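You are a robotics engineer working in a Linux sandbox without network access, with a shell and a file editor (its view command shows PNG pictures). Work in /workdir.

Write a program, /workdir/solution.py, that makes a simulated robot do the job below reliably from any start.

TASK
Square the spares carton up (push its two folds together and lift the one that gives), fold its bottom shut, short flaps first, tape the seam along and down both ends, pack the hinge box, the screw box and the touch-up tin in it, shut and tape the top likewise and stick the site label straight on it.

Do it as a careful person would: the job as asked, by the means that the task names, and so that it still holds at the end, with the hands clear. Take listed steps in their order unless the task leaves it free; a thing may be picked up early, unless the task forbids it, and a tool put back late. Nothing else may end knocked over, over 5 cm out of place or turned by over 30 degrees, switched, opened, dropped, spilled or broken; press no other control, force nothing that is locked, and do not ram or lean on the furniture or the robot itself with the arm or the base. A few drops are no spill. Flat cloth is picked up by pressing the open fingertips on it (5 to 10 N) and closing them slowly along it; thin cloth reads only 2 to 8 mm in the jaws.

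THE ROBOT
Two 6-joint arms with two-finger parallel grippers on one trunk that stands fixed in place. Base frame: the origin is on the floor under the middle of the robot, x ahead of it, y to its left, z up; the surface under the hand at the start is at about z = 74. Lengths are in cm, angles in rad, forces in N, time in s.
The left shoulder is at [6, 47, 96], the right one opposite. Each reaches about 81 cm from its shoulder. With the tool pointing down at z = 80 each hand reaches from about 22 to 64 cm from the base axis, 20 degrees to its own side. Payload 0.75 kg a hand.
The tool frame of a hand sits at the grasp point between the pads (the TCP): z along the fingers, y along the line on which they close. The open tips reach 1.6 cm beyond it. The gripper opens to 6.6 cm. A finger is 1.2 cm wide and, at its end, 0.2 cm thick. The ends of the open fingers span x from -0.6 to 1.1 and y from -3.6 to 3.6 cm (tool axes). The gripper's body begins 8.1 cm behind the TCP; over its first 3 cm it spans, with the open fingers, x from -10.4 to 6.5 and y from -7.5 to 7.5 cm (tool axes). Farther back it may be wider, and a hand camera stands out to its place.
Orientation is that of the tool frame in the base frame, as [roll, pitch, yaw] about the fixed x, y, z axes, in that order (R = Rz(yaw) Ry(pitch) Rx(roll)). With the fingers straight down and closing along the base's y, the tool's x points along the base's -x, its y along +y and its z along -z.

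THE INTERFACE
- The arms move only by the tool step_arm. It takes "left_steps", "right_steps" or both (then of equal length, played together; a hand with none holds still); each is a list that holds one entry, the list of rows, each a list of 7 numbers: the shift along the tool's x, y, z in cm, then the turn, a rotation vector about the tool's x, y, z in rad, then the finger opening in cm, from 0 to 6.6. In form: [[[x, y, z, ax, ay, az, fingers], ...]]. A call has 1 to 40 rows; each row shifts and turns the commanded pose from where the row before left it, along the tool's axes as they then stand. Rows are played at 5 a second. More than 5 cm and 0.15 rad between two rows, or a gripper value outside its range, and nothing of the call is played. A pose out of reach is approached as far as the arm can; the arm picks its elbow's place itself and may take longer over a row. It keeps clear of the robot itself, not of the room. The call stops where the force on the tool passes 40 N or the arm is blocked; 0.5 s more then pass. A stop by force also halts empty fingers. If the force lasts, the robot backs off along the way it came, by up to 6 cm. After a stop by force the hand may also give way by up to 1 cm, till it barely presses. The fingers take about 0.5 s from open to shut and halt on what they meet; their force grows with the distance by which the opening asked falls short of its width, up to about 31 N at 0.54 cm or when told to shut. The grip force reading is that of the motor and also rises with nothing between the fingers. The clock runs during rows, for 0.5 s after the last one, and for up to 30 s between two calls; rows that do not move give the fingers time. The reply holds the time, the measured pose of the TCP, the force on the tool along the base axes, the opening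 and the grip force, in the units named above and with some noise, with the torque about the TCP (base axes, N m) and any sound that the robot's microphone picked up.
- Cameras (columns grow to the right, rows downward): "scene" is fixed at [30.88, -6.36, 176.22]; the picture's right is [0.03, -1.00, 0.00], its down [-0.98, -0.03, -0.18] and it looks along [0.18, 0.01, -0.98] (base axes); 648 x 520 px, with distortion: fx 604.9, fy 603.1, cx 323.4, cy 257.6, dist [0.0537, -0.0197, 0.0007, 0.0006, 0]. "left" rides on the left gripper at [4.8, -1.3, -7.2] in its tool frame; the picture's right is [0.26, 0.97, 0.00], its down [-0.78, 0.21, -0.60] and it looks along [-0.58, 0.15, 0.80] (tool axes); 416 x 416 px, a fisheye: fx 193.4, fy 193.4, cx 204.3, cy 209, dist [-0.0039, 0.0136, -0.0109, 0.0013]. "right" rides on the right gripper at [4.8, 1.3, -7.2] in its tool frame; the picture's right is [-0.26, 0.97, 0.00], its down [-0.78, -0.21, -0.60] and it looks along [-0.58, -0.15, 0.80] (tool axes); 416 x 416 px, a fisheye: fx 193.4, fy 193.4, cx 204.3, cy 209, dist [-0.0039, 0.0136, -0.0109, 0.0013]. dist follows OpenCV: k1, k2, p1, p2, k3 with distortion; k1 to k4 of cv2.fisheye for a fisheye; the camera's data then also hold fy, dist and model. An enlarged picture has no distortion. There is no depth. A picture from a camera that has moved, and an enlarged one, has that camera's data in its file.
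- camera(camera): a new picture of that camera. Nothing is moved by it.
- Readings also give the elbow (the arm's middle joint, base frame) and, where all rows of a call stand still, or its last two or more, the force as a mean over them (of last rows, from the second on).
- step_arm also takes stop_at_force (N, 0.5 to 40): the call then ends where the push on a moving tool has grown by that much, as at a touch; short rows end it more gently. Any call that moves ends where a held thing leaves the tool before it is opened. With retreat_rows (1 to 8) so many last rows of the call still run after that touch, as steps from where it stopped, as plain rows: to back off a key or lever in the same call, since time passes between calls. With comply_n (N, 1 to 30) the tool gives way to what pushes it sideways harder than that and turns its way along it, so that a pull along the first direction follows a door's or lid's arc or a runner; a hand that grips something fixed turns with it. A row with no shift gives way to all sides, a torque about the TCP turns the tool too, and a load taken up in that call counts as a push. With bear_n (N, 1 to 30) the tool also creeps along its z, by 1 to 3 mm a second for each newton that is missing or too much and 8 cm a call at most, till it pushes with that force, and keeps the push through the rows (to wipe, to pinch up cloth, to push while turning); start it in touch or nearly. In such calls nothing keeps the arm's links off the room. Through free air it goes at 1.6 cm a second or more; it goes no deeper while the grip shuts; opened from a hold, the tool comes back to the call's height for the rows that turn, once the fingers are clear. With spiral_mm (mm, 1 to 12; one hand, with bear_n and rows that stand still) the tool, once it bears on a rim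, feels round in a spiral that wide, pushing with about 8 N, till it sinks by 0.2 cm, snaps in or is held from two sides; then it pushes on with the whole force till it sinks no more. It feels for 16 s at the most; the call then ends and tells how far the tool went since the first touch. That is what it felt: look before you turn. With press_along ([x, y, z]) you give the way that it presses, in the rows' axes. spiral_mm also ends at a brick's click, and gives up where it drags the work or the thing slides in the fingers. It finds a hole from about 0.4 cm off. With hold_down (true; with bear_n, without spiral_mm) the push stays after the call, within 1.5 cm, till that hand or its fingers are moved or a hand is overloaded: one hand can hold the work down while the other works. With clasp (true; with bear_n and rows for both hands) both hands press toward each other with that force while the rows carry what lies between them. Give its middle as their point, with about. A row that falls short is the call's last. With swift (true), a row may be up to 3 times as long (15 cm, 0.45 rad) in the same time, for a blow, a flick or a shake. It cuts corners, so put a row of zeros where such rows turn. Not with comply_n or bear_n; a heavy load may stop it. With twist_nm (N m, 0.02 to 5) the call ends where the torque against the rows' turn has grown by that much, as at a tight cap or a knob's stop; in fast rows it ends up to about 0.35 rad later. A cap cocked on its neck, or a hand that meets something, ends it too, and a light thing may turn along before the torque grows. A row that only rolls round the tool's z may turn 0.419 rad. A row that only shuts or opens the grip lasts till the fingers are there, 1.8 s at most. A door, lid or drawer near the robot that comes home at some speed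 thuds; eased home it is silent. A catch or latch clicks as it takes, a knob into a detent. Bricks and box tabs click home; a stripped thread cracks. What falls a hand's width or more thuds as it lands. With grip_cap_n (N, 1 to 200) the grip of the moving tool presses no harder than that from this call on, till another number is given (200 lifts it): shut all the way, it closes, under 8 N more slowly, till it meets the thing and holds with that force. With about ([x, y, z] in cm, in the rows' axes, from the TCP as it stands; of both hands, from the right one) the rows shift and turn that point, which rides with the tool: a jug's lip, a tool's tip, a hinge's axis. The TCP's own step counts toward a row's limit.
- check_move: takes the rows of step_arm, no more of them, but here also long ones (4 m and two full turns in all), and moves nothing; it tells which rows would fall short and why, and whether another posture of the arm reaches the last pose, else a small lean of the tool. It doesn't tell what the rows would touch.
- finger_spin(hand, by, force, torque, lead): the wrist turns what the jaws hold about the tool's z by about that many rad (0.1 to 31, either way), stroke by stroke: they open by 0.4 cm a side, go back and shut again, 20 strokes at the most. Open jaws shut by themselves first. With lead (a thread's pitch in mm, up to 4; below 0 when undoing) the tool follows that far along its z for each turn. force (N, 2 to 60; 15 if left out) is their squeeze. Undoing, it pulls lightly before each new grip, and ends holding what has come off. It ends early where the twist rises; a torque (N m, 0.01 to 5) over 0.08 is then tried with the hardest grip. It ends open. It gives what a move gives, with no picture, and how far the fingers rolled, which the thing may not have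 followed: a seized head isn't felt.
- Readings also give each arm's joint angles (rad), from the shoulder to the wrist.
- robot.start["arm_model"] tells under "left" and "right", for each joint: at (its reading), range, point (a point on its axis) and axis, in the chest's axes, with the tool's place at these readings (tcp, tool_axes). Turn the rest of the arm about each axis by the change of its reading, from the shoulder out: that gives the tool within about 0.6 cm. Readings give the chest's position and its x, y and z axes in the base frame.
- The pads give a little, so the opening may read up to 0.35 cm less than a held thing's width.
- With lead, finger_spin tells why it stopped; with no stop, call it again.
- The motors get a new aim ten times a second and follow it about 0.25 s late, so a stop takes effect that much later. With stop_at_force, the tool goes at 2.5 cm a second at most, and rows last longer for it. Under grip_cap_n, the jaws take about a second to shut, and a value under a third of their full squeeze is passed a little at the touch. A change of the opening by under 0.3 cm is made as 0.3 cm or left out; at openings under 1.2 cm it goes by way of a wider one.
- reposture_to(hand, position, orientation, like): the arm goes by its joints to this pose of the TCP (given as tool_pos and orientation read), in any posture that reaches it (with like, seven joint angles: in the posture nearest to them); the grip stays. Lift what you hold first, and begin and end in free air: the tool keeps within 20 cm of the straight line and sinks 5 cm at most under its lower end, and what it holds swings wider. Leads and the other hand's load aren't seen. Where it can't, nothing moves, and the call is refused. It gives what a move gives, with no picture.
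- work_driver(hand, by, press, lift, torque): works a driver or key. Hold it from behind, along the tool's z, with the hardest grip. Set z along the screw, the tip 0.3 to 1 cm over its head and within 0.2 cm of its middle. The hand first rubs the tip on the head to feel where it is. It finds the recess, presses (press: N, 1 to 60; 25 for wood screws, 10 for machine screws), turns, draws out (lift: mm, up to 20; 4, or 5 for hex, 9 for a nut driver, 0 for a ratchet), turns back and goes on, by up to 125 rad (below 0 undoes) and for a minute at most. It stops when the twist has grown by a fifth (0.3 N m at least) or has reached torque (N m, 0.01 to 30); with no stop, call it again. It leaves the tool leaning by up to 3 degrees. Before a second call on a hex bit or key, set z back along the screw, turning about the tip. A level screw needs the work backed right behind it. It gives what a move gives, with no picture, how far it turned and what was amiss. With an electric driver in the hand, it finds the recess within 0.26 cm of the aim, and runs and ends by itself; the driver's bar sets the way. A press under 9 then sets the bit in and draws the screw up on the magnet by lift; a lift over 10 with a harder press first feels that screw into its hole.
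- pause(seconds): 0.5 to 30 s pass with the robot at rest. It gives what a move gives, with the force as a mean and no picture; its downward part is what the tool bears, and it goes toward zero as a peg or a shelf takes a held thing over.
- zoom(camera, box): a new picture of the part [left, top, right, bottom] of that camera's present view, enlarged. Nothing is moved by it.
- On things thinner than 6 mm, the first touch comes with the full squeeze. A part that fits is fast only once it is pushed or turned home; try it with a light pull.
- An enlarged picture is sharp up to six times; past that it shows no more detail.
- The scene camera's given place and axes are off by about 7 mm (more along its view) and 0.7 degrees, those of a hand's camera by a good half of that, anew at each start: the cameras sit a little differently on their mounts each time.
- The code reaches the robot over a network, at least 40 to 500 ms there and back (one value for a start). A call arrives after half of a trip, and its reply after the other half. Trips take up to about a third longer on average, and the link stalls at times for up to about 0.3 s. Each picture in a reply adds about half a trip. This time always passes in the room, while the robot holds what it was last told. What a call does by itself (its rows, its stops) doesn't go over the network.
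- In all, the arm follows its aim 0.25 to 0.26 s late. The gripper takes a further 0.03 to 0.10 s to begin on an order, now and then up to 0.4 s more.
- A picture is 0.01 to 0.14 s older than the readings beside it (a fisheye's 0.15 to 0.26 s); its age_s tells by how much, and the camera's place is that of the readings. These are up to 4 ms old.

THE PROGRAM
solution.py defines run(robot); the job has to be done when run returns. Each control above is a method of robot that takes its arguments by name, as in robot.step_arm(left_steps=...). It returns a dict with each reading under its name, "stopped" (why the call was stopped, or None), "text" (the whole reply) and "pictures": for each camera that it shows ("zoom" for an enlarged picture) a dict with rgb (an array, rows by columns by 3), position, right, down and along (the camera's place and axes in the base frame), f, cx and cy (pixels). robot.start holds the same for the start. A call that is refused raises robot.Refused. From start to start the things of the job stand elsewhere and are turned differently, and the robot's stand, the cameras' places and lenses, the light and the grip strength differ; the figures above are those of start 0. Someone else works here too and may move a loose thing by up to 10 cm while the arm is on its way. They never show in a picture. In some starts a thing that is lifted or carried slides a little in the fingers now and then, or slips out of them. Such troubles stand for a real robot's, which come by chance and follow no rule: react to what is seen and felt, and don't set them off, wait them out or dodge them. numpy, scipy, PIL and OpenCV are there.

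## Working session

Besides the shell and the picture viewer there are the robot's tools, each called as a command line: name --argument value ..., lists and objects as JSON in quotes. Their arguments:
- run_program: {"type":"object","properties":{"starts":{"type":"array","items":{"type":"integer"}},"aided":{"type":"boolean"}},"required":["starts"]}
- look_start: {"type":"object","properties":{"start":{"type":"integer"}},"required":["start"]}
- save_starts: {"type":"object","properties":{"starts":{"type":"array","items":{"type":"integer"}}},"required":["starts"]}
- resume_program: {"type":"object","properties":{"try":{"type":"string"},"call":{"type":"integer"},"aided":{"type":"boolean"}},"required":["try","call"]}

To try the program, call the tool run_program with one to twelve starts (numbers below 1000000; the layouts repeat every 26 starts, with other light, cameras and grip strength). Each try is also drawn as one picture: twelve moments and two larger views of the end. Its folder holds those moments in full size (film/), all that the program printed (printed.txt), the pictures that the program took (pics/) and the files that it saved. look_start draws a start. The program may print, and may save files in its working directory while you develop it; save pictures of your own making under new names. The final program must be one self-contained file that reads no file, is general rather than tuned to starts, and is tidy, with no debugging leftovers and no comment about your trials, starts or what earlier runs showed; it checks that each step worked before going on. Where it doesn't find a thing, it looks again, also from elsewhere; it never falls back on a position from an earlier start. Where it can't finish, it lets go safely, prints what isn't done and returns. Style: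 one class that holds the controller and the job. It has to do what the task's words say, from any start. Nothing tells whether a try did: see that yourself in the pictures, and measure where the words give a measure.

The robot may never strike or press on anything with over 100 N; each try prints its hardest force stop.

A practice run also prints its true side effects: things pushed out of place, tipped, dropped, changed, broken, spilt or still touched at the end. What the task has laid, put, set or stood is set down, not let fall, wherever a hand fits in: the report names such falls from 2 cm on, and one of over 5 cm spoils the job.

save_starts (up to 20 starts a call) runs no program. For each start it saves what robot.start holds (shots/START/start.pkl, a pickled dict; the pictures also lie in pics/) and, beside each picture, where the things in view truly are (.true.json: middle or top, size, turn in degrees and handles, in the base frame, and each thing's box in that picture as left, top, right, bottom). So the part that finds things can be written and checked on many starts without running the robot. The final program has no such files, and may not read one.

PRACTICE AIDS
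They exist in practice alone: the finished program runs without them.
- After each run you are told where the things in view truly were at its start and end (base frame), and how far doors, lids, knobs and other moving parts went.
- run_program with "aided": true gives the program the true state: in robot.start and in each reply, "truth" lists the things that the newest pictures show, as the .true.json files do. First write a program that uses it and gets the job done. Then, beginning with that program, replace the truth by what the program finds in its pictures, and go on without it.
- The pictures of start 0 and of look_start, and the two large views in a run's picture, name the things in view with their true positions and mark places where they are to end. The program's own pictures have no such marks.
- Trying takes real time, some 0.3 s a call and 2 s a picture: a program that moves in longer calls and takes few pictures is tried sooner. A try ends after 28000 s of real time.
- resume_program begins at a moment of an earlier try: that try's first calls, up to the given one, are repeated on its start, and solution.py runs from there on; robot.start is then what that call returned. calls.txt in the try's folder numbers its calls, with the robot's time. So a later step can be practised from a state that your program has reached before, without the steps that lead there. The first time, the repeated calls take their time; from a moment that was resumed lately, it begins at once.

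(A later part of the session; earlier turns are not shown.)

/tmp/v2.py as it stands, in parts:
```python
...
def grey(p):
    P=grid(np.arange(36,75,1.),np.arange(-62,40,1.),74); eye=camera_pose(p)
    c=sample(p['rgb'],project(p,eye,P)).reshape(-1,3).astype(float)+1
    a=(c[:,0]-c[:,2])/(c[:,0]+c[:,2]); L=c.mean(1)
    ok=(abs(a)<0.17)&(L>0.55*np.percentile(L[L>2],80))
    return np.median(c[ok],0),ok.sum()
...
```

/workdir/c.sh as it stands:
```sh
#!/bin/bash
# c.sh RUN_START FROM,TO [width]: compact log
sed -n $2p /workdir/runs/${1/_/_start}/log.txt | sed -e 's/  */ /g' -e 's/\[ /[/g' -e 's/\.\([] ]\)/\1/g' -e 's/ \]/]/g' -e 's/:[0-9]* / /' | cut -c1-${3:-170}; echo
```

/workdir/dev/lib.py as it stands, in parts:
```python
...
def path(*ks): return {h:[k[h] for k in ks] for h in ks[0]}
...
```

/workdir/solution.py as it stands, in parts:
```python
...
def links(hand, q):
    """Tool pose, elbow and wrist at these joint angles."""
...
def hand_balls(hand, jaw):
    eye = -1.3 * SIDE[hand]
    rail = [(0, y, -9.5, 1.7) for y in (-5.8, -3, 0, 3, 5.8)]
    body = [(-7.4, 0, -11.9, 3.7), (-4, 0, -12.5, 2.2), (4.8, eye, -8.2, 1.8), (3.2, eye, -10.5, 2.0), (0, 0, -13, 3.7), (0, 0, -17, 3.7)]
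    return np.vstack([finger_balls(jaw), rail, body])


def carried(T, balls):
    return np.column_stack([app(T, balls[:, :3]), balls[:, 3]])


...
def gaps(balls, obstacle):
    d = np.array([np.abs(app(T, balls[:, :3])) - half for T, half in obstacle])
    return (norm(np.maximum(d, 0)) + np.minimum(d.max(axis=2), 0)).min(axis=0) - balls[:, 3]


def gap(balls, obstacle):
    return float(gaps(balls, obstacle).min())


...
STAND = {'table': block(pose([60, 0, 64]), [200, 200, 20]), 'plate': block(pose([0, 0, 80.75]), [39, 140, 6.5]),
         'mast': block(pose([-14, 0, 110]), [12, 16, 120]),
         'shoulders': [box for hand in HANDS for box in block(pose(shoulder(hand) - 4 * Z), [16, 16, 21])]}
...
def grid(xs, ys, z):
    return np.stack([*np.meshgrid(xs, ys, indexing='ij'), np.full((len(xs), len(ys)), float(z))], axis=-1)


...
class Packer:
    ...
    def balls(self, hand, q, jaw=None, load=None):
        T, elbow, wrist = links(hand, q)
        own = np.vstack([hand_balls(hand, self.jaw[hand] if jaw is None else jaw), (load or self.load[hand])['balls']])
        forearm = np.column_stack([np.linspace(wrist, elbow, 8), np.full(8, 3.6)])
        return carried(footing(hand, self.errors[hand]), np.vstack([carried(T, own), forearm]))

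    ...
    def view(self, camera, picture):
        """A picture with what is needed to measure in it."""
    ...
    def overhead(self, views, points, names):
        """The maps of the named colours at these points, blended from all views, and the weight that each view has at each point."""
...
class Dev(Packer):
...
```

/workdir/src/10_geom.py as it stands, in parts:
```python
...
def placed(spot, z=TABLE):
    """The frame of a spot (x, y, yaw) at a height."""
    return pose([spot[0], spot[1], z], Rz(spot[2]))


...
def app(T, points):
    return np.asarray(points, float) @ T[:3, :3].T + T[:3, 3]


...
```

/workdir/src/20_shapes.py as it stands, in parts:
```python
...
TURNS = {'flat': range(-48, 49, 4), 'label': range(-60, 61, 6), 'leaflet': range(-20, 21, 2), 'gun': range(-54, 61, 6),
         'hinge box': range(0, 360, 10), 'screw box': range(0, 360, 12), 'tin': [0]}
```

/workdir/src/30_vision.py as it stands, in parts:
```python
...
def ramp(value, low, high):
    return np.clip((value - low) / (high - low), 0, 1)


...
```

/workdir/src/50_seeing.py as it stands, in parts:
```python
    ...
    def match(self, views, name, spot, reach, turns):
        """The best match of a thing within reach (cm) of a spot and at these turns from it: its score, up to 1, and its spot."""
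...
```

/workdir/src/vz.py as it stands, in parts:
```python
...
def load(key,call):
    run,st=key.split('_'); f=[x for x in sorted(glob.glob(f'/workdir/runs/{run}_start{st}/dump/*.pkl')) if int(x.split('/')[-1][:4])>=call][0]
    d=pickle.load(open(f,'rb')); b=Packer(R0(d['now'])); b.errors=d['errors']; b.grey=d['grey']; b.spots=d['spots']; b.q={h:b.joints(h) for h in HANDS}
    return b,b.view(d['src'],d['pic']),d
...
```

```bash
cd /workdir; cat > /tmp/t1.py <<'EOF'
import sys,glob,re,pickle,json; sys.path.insert(0,'/workdir')
import os; os.chdir('/tmp')
import solution as S, numpy as np
LAY=pickle.load(open('/workdir/layouts.pkl','rb'))
for d in sorted(glob.glob('/workdir/runs/097_start*')):
    n=int(d.split('start')[1]); b=S.Dev(None,d+'/2.pkl'); print(n,b.spots['leaflet'],LAY[n%26][0]['leaflet'],b.stations['shut','upright'],b.errors['right'][:6]*57.3)
b=S.Dev(None,'/workdir/runs/097_start73/13t.pkl'); print(b.spots['upright'])
L=[l.split() for l in open('/workdir/runs/097_start73/fric.txt') if l.startswith('r ') and l.split()[2] in ('520','521','522','524','590','591','592','593')]
for l in L:
    m=np.array(l[6:12],float); T,el,wr=S.links('right',m); B=S.carried(T,S.hand_balls('right',2.2)); g=S.gaps(B,S.STAND['plate'])
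    Bt=b.balls('right',m+b.errors['right'][:6],2.2,S.NO_LOAD); gt=S.gaps(Bt,S.STAND['plate'])
    print(l[2],m,T[:3,3],wr,g.argmin(),g.min().round(1),'true',gt.argmin(),gt.min().round(1),'mast',S.gap(B,S.STAND['mast']))
EOF
python3 /tmp/t1.py; grep -h -o "the arm would meet[^)]*" runs/*/log.txt | sort | uniq -c | sort -rn | head -5
```

```text
38 [ 81.11 -24.14 -12.  ] [ 83.18 -22.76 -10.  ] [ 43.77 -11.96 145.1 ] [-0.2   0.35 -0.03 -0.8   2.21  2.66]
52 [ 76.28 -19.31   0.  ] [ 75.59 -19.31   0.  ] [ 43.71 -11.   144.57] [-1.28  0.6  -0.3   4.96 -0.98 -0.46]
57 [ 63.17 -13.79  -2.  ] [ 63.17 -13.1   -2.  ] [ 37.71   2.85 148.54] [-0.66  0.16 -0.14  0.78  1.31  0.86]
68 [ 72.14 -12.41  -4.  ] [ 70.76 -12.41  -4.  ] [ 41.24  -8.48 147.74] [-1.98  0.01 -0.45  6.24 -0.12  3.67]
71 [ 68.   -33.11   8.  ] [ 68.  -33.8   8. ] [ 39.54 -14.96 141.55] [-0.55  0.03  0.34  1.53 -1.29  0.35]
73 [ 59.03 -26.21   0.  ] [ 70.76 -25.52   0.  ] [ 37.35 -15.19 141.63] [ 0.26  0.19 -0.57 -1.2  -0.6   2.4 ]
75 [ 74.9  -23.45  -4.  ] [ 75.59 -25.52  -4.  ] [ 43.33  -8.92 144.2 ] [ 1.55  0.09 -0.25 -2.66 -1.08 -3.76]
89 [ 61.79 -26.21  -2.  ] [ 62.48 -26.21  -2.  ] [ 37.6    2.69 148.41] [-0.61  0.65 -0.24  2.5  -2.2   0.65]
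[ 37.05 -16.13 140.73  92.19  90.    90.    90.    90.  ]
520 [ 1.69  0.59  2.06  0.9  -1.24 -1.74] [15.04  3.52 90.58] [  1.9  -11.55  90.96] 14 -0.6 true 14 -0.3 mast 6.083803365228468
521 [ 1.67  0.57  2.09  0.86 -1.24 -1.73] [15.56  3.12 91.15] [  2.6  -12.12  91.35] 14 -0.1 true 14 0.2 mast 6.636977307791088
522 [ 1.66  0.58  2.09  0.86 -1.23 -1.72] [15.78  3.07 90.68] [  2.81 -12.15  91.16] 14 -0.5 true 14 -0.1 mast 6.874804305973234
590 [ 1.67  0.58  2.08  0.88 -1.25 -1.73] [15.63  3.12 91.11] [  2.44 -11.91  91.17] 14 -0.2 true 14 0.1 mast 6.639405260266559
591 [ 1.66  0.58  2.09  0.88 -1.23 -1.72] [15.95  3.07 90.91] [  2.76 -11.96  91.26] 14 -0.3 true 14 0.0 mast 6.982943886257529
      2 the arm would meet the robot's body; short by 0.8 cm and 0.105 rad
      1 the arm would meet the robot's body; short by 9.3 cm and 0.0 rad; no clear posture reaches the last pose from here; it does with the tool turned by [0.0, 0.367, -0.367] rad about the base axes
      1 the arm would meet the robot's body; short by 8.8 cm and 0.0 rad; no clear posture reaches the last pose from here; it does with the tool turned by [0.0, 0.524, 0.0] rad about the base axes
      1 the arm would meet the robot's body; short by 7.5 cm and 0.0 rad; no clear posture reaches the last pose from here; it does with the tool turned by [0.0, 0.192, -0.192] rad about the base axes
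      1 the arm would meet the robot's body; short by 6.1 cm and 0.0 rad; no clear posture reaches the last pose from here; it does with the tool turned by [0.0, 0.262, 0.0] rad about the base axes
```

```bash
cd /workdir; cat > /tmp/t2.py <<'EOF'
import sys,glob,re,pickle,json; sys.path.insert(0,'/workdir')
import os; os.chdir('/tmp')
import solution as S, numpy as np, cv2
def survey_views(d):
    b=S.Dev(None,d+'/1.pkl'); n=b.calls; vs=[]
    for f in sorted(glob.glob(d+'/dump/*.pkl')):
        if int(f.split('/')[-1][:4])>n: break
        D=pickle.load(open(f,'rb'))
        if D['where'].startswith('survey'): b.now=D['now']; vs.append(b.view(D['src'],D['pic']))
    k=max(i for i,v in enumerate(vs) if v['camera']=='scene')
    return b,vs[k:]
if __name__=='__main__':
  ims=[]
  for d in sys.argv[1:]:
    b,vs=survey_views('/workdir/runs/'+d.replace('_','_start'))
    maps,w=b.overhead(vs,S.grid(np.arange(100,30,-.25),np.arange(25,-75,-.25),74.3),['rgb','paper'])
    ims.append(np.hstack([cv2.resize(vs[0]['picture']['rgb'],(349,280)),np.clip(maps['rgb']*130,0,255),np.dstack([maps['paper']*255]*3)]))
  cv2.imwrite('/tmp/a.png',np.vstack(ims).astype(np.uint8)[...,::-1])
EOF
cp /tmp/t2.py sv.py; python3 sv.py 097_73 097_89
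```

```text
(no output)
```

View /tmp/a.png

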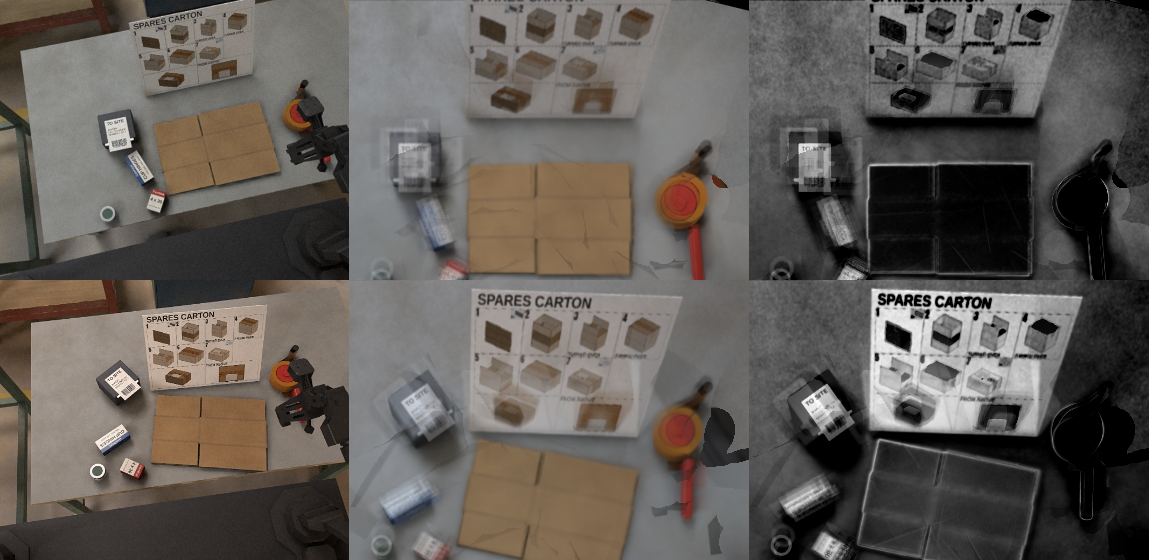

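```bash
cd /workdir; cat > /tmp/t1.py <<'EOF'
import sys; sys.path.insert(0,'/workdir')
from sv import *
LAY=pickle.load(open('/workdir/layouts.pkl','rb'))
old=S.colours
def new(view,px):
    c=old(view,px); r,g,b=c['rgb'].transpose(2,0,1)+0.03; warm=(r-b)/(r+b); light=c['rgb'].mean(axis=2)
    c['paper']=0.5+np.clip(light+3*warm-1,-.5,.5)*S.ramp(warm,0.22,0.14); return c
seen=set()
for d in sorted(glob.glob('/workdir/runs/09[3-7]_start*'))[::-1]:
    n=int(d.split('start')[1])
    if n in seen or not os.path.exists(d+'/1.pkl'): continue
    seen.add(n); b,vs=survey_views(d); out=[]
    P=S.app(S.placed(b.spots['flat']),S.grid(np.arange(-11,12,2),np.arange(-27,10,2),1))
    for cam in ('scene','left','right'):
        m,w=b.overhead([v for v in vs if v['camera']==cam],P,['rgb']); r,g,bl=np.median(m['rgb'][w.sum(axis=0)>1],axis=0)+.03
        out.append(f'{(r-bl)/(r+bl):.2f} {(r-g)/(r+g):.2f} {(r+g+bl)/3-.03:.2f}')
    S.colours=new; sc,sp=b.match(vs,'leaflet',np.array((68,-20,0.)),18,S.TURNS['leaflet']); S.colours=old
    print(n,' | '.join(out),b.grey['scene'],(b.spots['leaflet']-LAY[n%26][0]['leaflet']).round(),round(sc,2),(sp-LAY[n%26][0]['leaflet']).round())
EOF
python3 /tmp/t1.py | sed 's/  */ /g'
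```

```text
89 0.27 0.12 0.71 | 0.24 0.10 0.82 | 0.23 0.09 0.81 [153. 143. 133.] [-1. 0. 0.] 0.41 [-1. 0. 0.]
75 0.26 0.11 0.80 | 0.25 0.10 0.81 | 0.25 0.11 0.77 [109. 111. 110.] [-1. 2. 0.] 0.33 [-1. 2. 0.]
73 0.25 0.11 0.77 | 0.24 0.10 0.82 | 0.26 0.11 0.84 [131. 130. 125.] [-12. -1. 0.] 0.25 [1. 0. 0.]
71 0.25 0.10 0.79 | 0.23 0.09 0.80 | 0.24 0.10 0.77 [175. 174. 173.] [0. 1. 0.] 0.4 [0. 1. 0.]
68 0.25 0.11 0.81 | 0.24 0.10 0.82 | 0.24 0.10 0.97 [137. 142. 145.5] [1. 0. 0.] 0.38 [1. 0. 0.]
57 0.24 0.10 0.81 | 0.23 0.09 0.82 | 0.24 0.10 0.89 [166. 157. 146.] [ 0. -1. 0.] 0.28 [ 0. 10. 0.]
52 0.26 0.11 0.83 | 0.23 0.09 0.84 | 0.24 0.10 0.84 [141. 138. 131.] [1. 0. 0.] 0.3 [1. 0. 0.]
38 0.25 0.11 0.83 | 0.24 0.10 0.87 | 0.25 0.11 0.78 [139. 130. 115.] [-2. -1. -2.] 0.4 [-2. -1. -2.]
42 0.24 0.10 0.82 | 0.23 0.09 0.77 | 0.23 0.10 0.89 [168. 169. 170.] [2. 1. 0.] 0.43 [2. 1. 0.]
35 0.25 0.10 0.81 | 0.23 0.09 0.92 | 0.24 0.10 0.93 [156. 156. 151.] [1. 1. 0.] 0.36 [1. 1. 0.]
31 0.26 0.11 0.79 | 0.24 0.10 0.83 | 0.24 0.10 0.85 [135. 130. 124.] [ 0. -1. 0.] 0.41 [0. 8. 0.]
70 0.25 0.11 0.81 | 0.24 0.10 0.76 | 0.24 0.10 0.89 [144. 134. 125.] [ 1. -1. -2.] 0.36 [ 1. 0. -2.]
63 0.26 0.12 0.71 | 0.23 0.09 0.83 | 0.25 0.11 0.70 [144. 137. 131.] [-1. 0. 0.] 0.33 [-1. 0. 0.]
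49 0.26 0.11 0.78 | 0.25 0.10 0.82 | 0.23 0.09 0.79 [128. 127. 129.] [-1. 1. 0.] 0.36 [-1. 1. 0.]
47 0.25 0.10 0.80 | 0.23 0.09 0.87 | 0.24 0.10 0.82 [188. 188. 181.] [1. 1. 0.] 0.36 [1. 1. 0.]
45 0.24 0.09 0.82 | 0.24 0.09 0.82 | 0.22 0.09 0.85 [174. 167. 161.] [ 0. 1. -2.] 0.27 [ 0. 1. -2.]
41 0.27 0.12 0.82 | 0.24 0.10 0.76 | 0.24 0.10 0.87 [135. 127. 125.] [1. 2. 2.] 0.47 [1. 2. 2.]
34 0.26 0.11 0.80 | 0.24 0.10 0.79 | 0.24 0.10 0.88 [145. 140. 133.] [ 1. -1. 0.] 0.35 [ 1. -1. 0.]
28 0.25 0.10 0.83 | 0.23 0.09 0.83 | 0.23 0.09 0.90 [151. 145. 144.] [1. 1. 0.] 0.38 [1. 1. 0.]
55 0.25 0.10 0.84 | 0.23 0.09 0.90 | 0.24 0.10 0.83 [144. 143. 146.] [0. 1. 0.] 0.41 [0. 1. 0.]
53 0.25 0.10 0.85 | 0.24 0.10 0.91 | 0.25 0.10 0.89 [156. 147. 141.] [2. 1. 0.] 0.3 [2. 1. 0.]
48 0.25 0.10 0.86 | 0.23 0.09 0.79 | 0.24 0.10 0.85 [155. 149. 143.] [-1. 0. 2.] 0.32 [-1. 0. 2.]
```

```bash
cd /workdir; ./c.sh 097_52 425,512 200 | grep -E "find upright|identify|^####|^ T|put L|TROUB" | cut -c1-170 | head -40
```

```text
#### 8 turn_over t=894 cpu=47 mem=218
 identify upright [('inverted', np.float64(0.22)), ('inverted', np.float64(0.35)), ('upright', np.float64(0.93)), ('upright', np.float64(0.93))] [40.2 -9.9 174.4 91.9 1.7
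 T ftf=-0 ltf=-1 rtf=2 | inside [40.3, -10.4, 74.8] y174.0 tNone | spares [39.4, -19.0, 79.2] y174.0 t90
#### 9 pack_hinge t=975 cpu=50 mem=218
 find upright share [0.98] [40.1 -10 174.4 92.4 2.5 -0.8 2.9 8.3] true [40.3 -10.4 174 87.8 -1.3 1.5 -0.2 6.6]
 find upright share [0.98] [39 -0.3 89.6 92.1 3.2 0.1 -0.9 5.5] true [38.9 -1 89 87.7 -1.3 1.4 -1.4 4.4]
TROUBLE a move ended early stopped in row 5 (left hand): the held thing left the tool; the commanded pose is now the measured one [('pack', 1932), ('pick', 1757)]
 T bbf=90 fbf=90 rbf=90 btf=4 ftf=-1 ltf=-1 rtf=1 bw=92 rw=88 | inside [38.9, -1.0, 74.8] y89.0 tNone | spares [30.2, -0.9, 79.2] y89.0 t90
 identify upright [('upright', np.float64(0.98))] [38.9 -0.3 89.7 91.7 3 -0.1 -0.2 4.8] true [38.9 -1 89 87.7 -1.3 1.4 -1.4 4.4]
 find upright share [0.98] [38.8 -0.3 89.9 91.2 3 -0 0.2 4.3] true [38.9 -1 89 87.7 -1.3 1.4 -1.4 4.4]
[485] put L p[41.1 -6.9 81.5] e[0.9 0.1 1.5] F[-4 8 10] w5.08
[486] put L p[42.3 -7 81.2] e[2.1 0 3.2] F[-3 8 19] w5.08
[487] put L p[42.5 -7 81.3] e[2.2 -0 3.3] F[-1 7 19] w6.29
[488] put L p[40.5 0.1 97.7] e[0.2 0.4 0.3] F[-4 8 -2] w6.29
 T bbf=90 fbf=90 rbf=90 btf=7 ftf=-1 ltf=-1 rtf=1 bw=92 lw=88 rw=88 | inside [38.9, -1.0, 74.8] y89.0 tNone | spares [30.2, -0.9, 79.2] y89.0 t90
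#### 10 pack_screw t=1057 cpu=51 mem=218
 find upright share [0.86] [38.9 -0.3 89.8 91.4 3.2 -0.2 0 7.4] true [38.9 -1 89 87.7 -1.3 1.4 -1.3 7.1]
```

```bash
cd /workdir/src && wc -c *.py && cat 10_geom.py 20_shapes.py
```

```text
  7736 10_geom.py
  5978 20_shapes.py
 29031 25_scripts.py
  9706 30_vision.py
 13014 40_motion.py
  7260 45_planning.py
  9018 50_seeing.py
  8982 55_finding.py
 23730 60_job.py
    43 90_run.py
 13457 dev_overlay.py
  2252 dry.py
   414 ed.py
  1372 ev.py
  2568 fake.py
  1034 gv.py
   389 mk.py
  1938 pl.py
  2747 vz.py
  2918 x_collect.py
  1460 x_crease.py
   633 x_flip.py
   511 x_job.py
   716 x_label.py
  3171 x_lever.py
  1649 x_tape.py
151727 total
"""Makes up, packs, tapes and labels the spares carton with two arms.

Lengths are in cm, forces in N; joint angles are in rad, all other angles in degrees.
"""
import contextlib
import functools
import itertools
import math
import re

import cv2
import numpy as np
from scipy.optimize import least_squares
from scipy.spatial.transform import Rotation

# ---------------------------------------------------------------- poses

X, Y, Z = np.eye(3)
TABLE = 74.0


def sin(angle):
    return math.sin(math.radians(angle))


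def cos(angle):
    return math.cos(math.radians(angle))


def wrap(angle, period=360):
    return (angle + period / 2) % period - period / 2


def norm(v):
    return np.linalg.norm(v, axis=-1)


def unit(v):
    return np.asarray(v, float) / norm(v)


def Rx(angle):
    c, s = cos(angle), sin(angle)
    return np.array([[1.0, 0, 0], [0, c, -s], [0, s, c]])


def Ry(angle):
    c, s = cos(angle), sin(angle)
    return np.array([[c, 0, s], [0, 1.0, 0], [-s, 0, c]])


def Rz(angle):
    c, s = cos(angle), sin(angle)
    return np.array([[c, -s, 0], [s, c, 0], [0, 0, 1.0]])


def rotvec(R):
    return Rotation.from_matrix(R).as_rotvec()


def rotation(vector):
    return cv2.Rodrigues(np.asarray(vector, float))[0]


def axes(z, x):
    """The rotation with this z axis whose x axis is nearest to x."""
    z = unit(z)
    y = unit(np.cross(z, x))
    return np.column_stack([np.cross(y, z), y, z])


def pose(position=(0, 0, 0), R=np.eye(3)):
    T = np.eye(4)
    T[:3, :3], T[:3, 3] = R, position
    return T


def offset(error):
    """The small move that a shift and a rotation vector make."""
    return pose(error[:3], rotation(error[3:]))


def placed(spot, z=TABLE):
    """The frame of a spot (x, y, yaw) at a height."""
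    return pose([spot[0], spot[1], z], Rz(spot[2]))


def change(spot, other):
    """How far two spots differ, a turn of five degrees counting as a centimetre."""
    return norm([spot[0] - other[0], spot[1] - other[1], wrap(spot[2] - other[2]) / 5])


def inv(T):
    return pose(-T[:3, :3].T @ T[:3, 3], T[:3, :3].T)


def app(T, points):
    return np.asarray(points, float) @ T[:3, :3].T + T[:3, 3]


def shifted(T, step):
    return pose(T[:3, 3] + step, T[:3, :3])


def back(T, distance):
    return shifted(T, -distance * T[:3, 2])


def blend(A, B, t):
    R = A[:3, :3] @ rotation(rotvec(A[:3, :3].T @ B[:3, :3]) * t)
    return pose(A[:3, 3] + t * (B[:3, 3] - A[:3, 3]), R)


def apart(A, B):
    """Distance and turn (rad) between two poses."""
    turn = math.acos(min(1, max(-1, ((A[:3, :3] * B[:3, :3]).sum() - 1) / 2)))
    return float(norm(B[:3, 3] - A[:3, 3])), turn


def tip_at(point, R, tip=(0, 0, 1.6)):
    """The tool pose that brings a point of the hand, the fingertips by default, to this place."""
    return pose(np.asarray(point, float) - R @ np.array(tip, float), R)


DOWN = axes(-Z, -X)

# ---------------------------------------------------------------- the arms

HANDS = ('left', 'right')
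SIDE = {'left': 1, 'right': -1}
OTHER = {'left': 'right', 'right': 'left'}
UPPER_ARM, FOREARM, HAND, CRANK = 30.59, 30.0, 20.0, 0.1974
LIMITS = np.array([[-3.05, 3.05], [-1.815, 1.2217], [0.035, 3.106], [-3.054, 3.054], [-1.8326, 2.199], [-3.054, 3.054]])
STIFFNESS = np.array([72.0, 320.0, 260.0, 75.0, 100.0, 12.0])  # N m per rad
TRAIL_UP = np.array([3, 8, 7, 5, 5, 6]) / 1000  # how far friction holds each joint back
TRAIL_DOWN = np.array([3, 6, 10, 5, 5, 6]) / 1000
SWEEP = np.array([50, 45, 35, 15, 20, 8.0])  # how far each joint moves the hand, per rad


def shoulder(hand):
    return np.array([6.0, 47.0 * SIDE[hand], 96.0])


def footing(hand, error):
    """What an arm's being set a little off on its stand does to its poses."""
    return pose(shoulder(hand)) @ offset(error[6:12]) @ pose(-shoulder(hand))


def links(hand, q):
    """Tool pose, elbow and wrist at these joint angles."""
    a = np.degrees(q)
    R = Rz(-SIDE[hand] * a[0])
    elbow = shoulder(hand) + R @ Ry(a[1] + math.degrees(CRANK))[:, 2] * UPPER_ARM
    R = R @ Ry(a[1] + a[2])
    wrist = elbow + R[:, 2] * FOREARM
    R = R @ Rz(-SIDE[hand] * a[3]) @ Ry(a[4]) @ Rz(-SIDE[hand] * a[5])
    return pose(wrist + R[:, 2] * HAND, R), elbow, wrist


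def fk(hand, q):
    return links(hand, q)[0]


def ik(hand, T, flipped=False):
    """Joint angles with the wrist bent down or flipped over, and the reach that the arm has to spare."""
    m, s = -SIDE[hand], -1 if flipped else 1
    w = T[:3, 3] - T[:3, 2] * HAND - shoulder(hand)
    spare = UPPER_ARM + FOREARM - math.sqrt(w @ w)
    d = min(max(UPPER_ARM + FOREARM - spare, 1), UPPER_ARM + FOREARM - 1e-6)
    head, lean = math.atan2(w[1], w[0]), math.atan2(math.hypot(w[0], w[1]), w[2])
    upper = lean - math.acos((UPPER_ARM ** 2 + d * d - FOREARM ** 2) / (2 * UPPER_ARM * d)) - CRANK
    fore = lean + math.acos((FOREARM ** 2 + d * d - UPPER_ARM ** 2) / (2 * FOREARM * d))
    W = (Rz(math.degrees(head)) @ Ry(math.degrees(fore))).T @ T[:3, :3]
    return np.array([m * head, upper, fore - upper, m * math.atan2(s * W[1, 2], s * W[0, 2]),
                     s * math.acos(max(-1, min(1, W[2, 2]))), m * math.atan2(s * W[2, 1], -s * W[2, 0])]), spare


def ik_near(hand, T, near):
    q, spare = ik(hand, T, near[4] < 0)
    return near + wrap(q - near, 2 * math.pi), spare


def give(hand, q, force, point):
    """How far the joints yield when this point of the hand exerts this force (both in tool axes)."""
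    if not force.any():
        return np.zeros(6)
    T = fk(hand, q)
    lever = np.array([app(fk(hand, q + d), point) - app(T, point) for d in np.eye(6) * 1e-4]) * 100
    return lever @ (T[:3, :3] @ force) / STIFFNESS


def strength(hand, q, weight):
    """How much farther out the shoulder could still lift the arm with this weight."""
    T, _, wrist = links(hand, q)
    return 67.5 - 2.7 * weight - (0.63, 0.37) @ norm((np.array([wrist, T[:3, 3]]) - shoulder(hand))[:, :2])


def finger_balls(jaw):
    """The fingers as balls (x, y, z, radius) in the tool frame."""
    finger = np.array([(0.2, 0.1, 1.1, 0.6), (0.1, 0.3, 0.2, 0.85), (-0.2, 0.5, -1.0, 1.25), (-0.6, 0.8, -2.7, 1.7), (-1.1, 1.8, -5.6, 2.7)])
    finger[:, 1] += jaw / 2
    return np.vstack([finger, finger * [1, -1, 1, 1]])


def hand_balls(hand, jaw):
    eye = -1.3 * SIDE[hand]
    rail = [(0, y, -9.5, 1.7) for y in (-5.8, -3, 0, 3, 5.8)]
    body = [(-7.4, 0, -11.9, 3.7), (-4, 0, -12.5, 2.2), (4.8, eye, -8.2, 1.8), (3.2, eye, -10.5, 2.0), (0, 0, -13, 3.7), (0, 0, -17, 3.7)]
    return np.vstack([finger_balls(jaw), rail, body])


def carried(T, balls):
    return np.column_stack([app(T, balls[:, :3]), balls[:, 3]])


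def block(T, size):
    """An obstacle, which is a list of boxes: one of this size about the frame T."""
    return [(inv(T), np.asarray(size, float) / 2)]


def gaps(balls, obstacle):
    d = np.array([np.abs(app(T, balls[:, :3])) - half for T, half in obstacle])
    return (norm(np.maximum(d, 0)) + np.minimum(d.max(axis=2), 0)).min(axis=0) - balls[:, 3]


def gap(balls, obstacle):
    return float(gaps(balls, obstacle).min())


def gap_between(a, b):
    return float((norm(a[:, None, :3] - b[None, :, :3]) - a[:, None, 3] - b[None, :, 3]).min())


STAND = {'table': block(pose([60, 0, 64]), [200, 200, 20]), 'plate': block(pose([0, 0, 80.75]), [39, 140, 6.5]),
         'mast': block(pose([-14, 0, 110]), [12, 16, 120]),
         'shoulders': [box for hand in HANDS for box in block(pose(shoulder(hand) - 4 * Z), [16, 16, 21])]}
FIXED = ('plate', 'label', 'leaflet', 'gun')  # what the work has to keep clear of
NO_LOAD = {'balls': np.zeros((0, 4)), 'point': np.array([0, 0, 1.6]), 'weight': 0.0, 'middle': np.zeros(3), 'dip': 1.1}
REST = np.array([0.2, -0.45, 1.85, 0.0, 1.55, 0.0])

# ---------------------------------------------------------------- the things

GOODS = {'hinge box': (11.5, 5.2, 3.6), 'screw box': (7.2, 4.8, 3.8), 'tin': (5.1, 5.1, 4.0)}
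RIM = {'inverted': 92.8, 'upright': 84.4}  # height of the upper long flaps' creases
LABEL_HEIGHT = 81.5
HANDLE = np.array([-3.45, -1.75, 2.3])  # where the gun is held


def part(colour, middle, size, rounded=False):
    return colour, pose(middle), np.array(size) / 2, rounded


def moved(T, parts):
    return [(colour, T @ frame, half, rounded) for colour, frame, half, rounded in parts]


def wall(rim, i, corner=90):
    """A wall's frame at the rim: x along it, y inward, z up. In the rim's frame, x along the seam, the walls stand at +x, -x, +y, -y."""
    across = cos(corner) * X + sin(corner) * Y
    middle, along = [(12 * X, across), (-12 * X, -across), (8.5 * across, -X), (-8.5 * across, X)][i]
    inward = np.array([-along[1], along[0], 0])
    return rim @ pose(middle - 0.2 * inward, np.column_stack([along, inward, Z]))


def flap(rim, i, angle, corner=90):
    """The frame of a wall's upper flap, z from the crease to the tip; it is shut at 90."""
    return wall(rim, i, corner) @ pose(-0.4 * Z * (i < 2), Rx(-angle))


def tube(corner, upper=(0, 0, 0, 0), lower=0):
    parts = []
    for i in range(4):
        length, crease = (17, 4.7) if i < 2 else (24, 5.1)
        middle = wall(pose(-5.1 * Z), i, corner)
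        parts += moved(middle, [part('card', (0, 0, 0), (length, 0.4, 2 * crease))])
        for end, angle in ((1, upper[i]), (-1, lower)):
            splayed = i > 1 and angle == 0 and min(upper) > 89
            parts += moved(middle @ pose(end * crease * Z, Rx(-end * angle)),
                           [part('any' if splayed else 'card', (0, 0, 4.3 * end), (length - 0.6, 0.4, 8.6))])
    return parts


def hull(rim, top, bottom, corner=90):
    """Points all over the carton's walls between two heights from the rim."""
    sheet = np.array([(a, 0, z) for a in np.linspace(-1, 1, 6) for z in np.linspace(bottom, top, 6)])
    return np.vstack([app(wall(rim, i, corner), sheet * [8.7 if i < 2 else 12.2, 1, 1]) for i in range(4)])


def footprint(spot):
    """The part of the standing carton that has to be over the table."""
    return app(placed(spot), [(x, y, 0) for x in (-7.5, 7.5) for y in (-4.5, 4.5)])


def lying(spot):
    """The bottom's rim as the carton lies on a long wall; the spot is that wall's, yaw along the tube, then the corner angle."""
    return placed(spot) @ pose([-5.1, -8.5 * cos(spot[3]), 0.4 + 8.5 * sin(spot[3])], np.column_stack([Y, -Z, -X]))


def slipped(slip):
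    """The gun's frame after it has slid along and across its handle and swung between the pads."""
    return pose(HANDLE + [slip[0], 0, slip[1]], Ry(slip[2])) @ pose(-HANDLE)


def printed(colour, size, band):
    """A box with a coloured band (middle, size) on its white lid."""
    return [part('any', (0, 0, size[2] / 2), size), part('white', (0, 0, size[2]), (*size[:2], 0.02)),
            part(colour, (*band[0], size[2]), (*band[1], 0.04))]


SHAPES = {
    'flat': [part('face', (0, -17, 1.35), (10.1, 24, 0.02)), part('face', (0, -16.85, 1.35), (27.3, 23.7, 0.02))]
    + moved(pose([0, -5, 1.35], Rx(-2)), [part('face', (0, 8.5, 0), (9.4, 17, 0.02)), part('face', (0, 8.3, 0), (26.55, 16.6, 0.02))]),
    'hinge box': printed('blue', GOODS['hinge box'], ((0, 1.89), (11.45, 1.42))),
    'screw box': printed('red', GOODS['screw box'], ((2.59, 0), (2.03, 4.8))),
    'tin': [part('green', (0, 0, 4), (3.53, 3.53, 0.02), True)],
    'gun': [part('red', (3.65, 0.9, 5.5), (7.56, 7.56, 0.02), True), part('orange', (3.65, 0.9, 5.3), (11, 11, 0.02), True),
            part('red', (-8.7, -1.75, 2.8), (12.9, 2.05, 3.2))],
    'leaflet': [part('paper', (1, 0, 0.3), (2, 42, 0.02)), part('any', (7, 0, 0.3), (10, 50, 0.02))],
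    'label': [part('pale', (0, 0, 7.5), (11.5, 7.7, 0.02)), part('dark', (2.6, 0, 3.7), (11.8, 12, 7.4))],
    'hanging label': moved(pose((RIM['upright'] - TABLE + 7.8) * Z, Ry(35)), [part('plain', (5.7, 0, 0), (11.4, 7.6, 0.02))]),
    'stuck label': [part('plain', (5.7, 0, RIM['upright'] - TABLE), (11.4, 7.6, 0.02))],
}
BULK = {'gun': [((-8.5, -1.75, 0), (13.6, 2.4, 9.6)), ((11, -3.5, 0), (9, 6, 11.6)),
                *(((3.65, 0.9, 0), (*size, 11.6)) for size in ((11, 5), (8.6, 8.6), (5, 11)))],
        'leaflet': [((13 + 5 * i, 0, 0), (26, 42, 14 + 13.2 * i)) for i in range(4)],
        'label': [((2.6, 0, 0), (11.8, 12, 15)), ((0, 0, 0), (11.5, 7.7, 15))], 'tin': [((0, 0, 2), (4.8, 4.8, 4))]}


def shape(name, spot):
    """A thing's parts: colour, frame, half sizes and whether it is a disc."""
    if name == 'lying':
        return moved(lying(spot), tube(spot[3]))
    if name == 'slip':
        return moved(slipped(spot), SHAPES['gun'])
    if name in RIM:
        return moved(placed(spot, RIM[name]), tube(spot[3], spot[4:], 90 * (name == 'upright')))
    return moved(placed(spot), SHAPES[name])


def bulk(name, spot):
    """The room that a thing takes up, as an obstacle."""
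    frame = placed(spot)
    if name in BULK:
        return [box for middle, size in BULK[name] for box in block(frame @ pose(middle), size)]
    signs = np.array(list(itertools.product((-1, 1), repeat=3)))
    corners = np.vstack([app(inv(frame) @ p[1], signs * p[2]) for p in shape(name, spot)])
    low, high = corners.min(axis=0) * [1, 1, 0], corners.max(axis=0)
    return block(frame @ pose((low + high) / 2), high - low)


CARTON = ('flat', 'lying', 'inverted', 'upright')
SEARCH = {'flat': ((44, -13, 0), 22), 'label': ((57, 14, 0), 22), 'leaflet': ((68, -20, 0), 18), 'gun': ((49, -55, 0), 20),
          **dict.fromkeys(GOODS, ((44, 18, 0), 30))}  # the part of the bench in which each thing is first looked for
TURNS = {'flat': range(-48, 49, 4), 'label': range(-60, 61, 6), 'leaflet': range(-20, 21, 2), 'gun': range(-54, 61, 6),
         'hinge box': range(0, 360, 10), 'screw box': range(0, 360, 12), 'tin': [0]}
```

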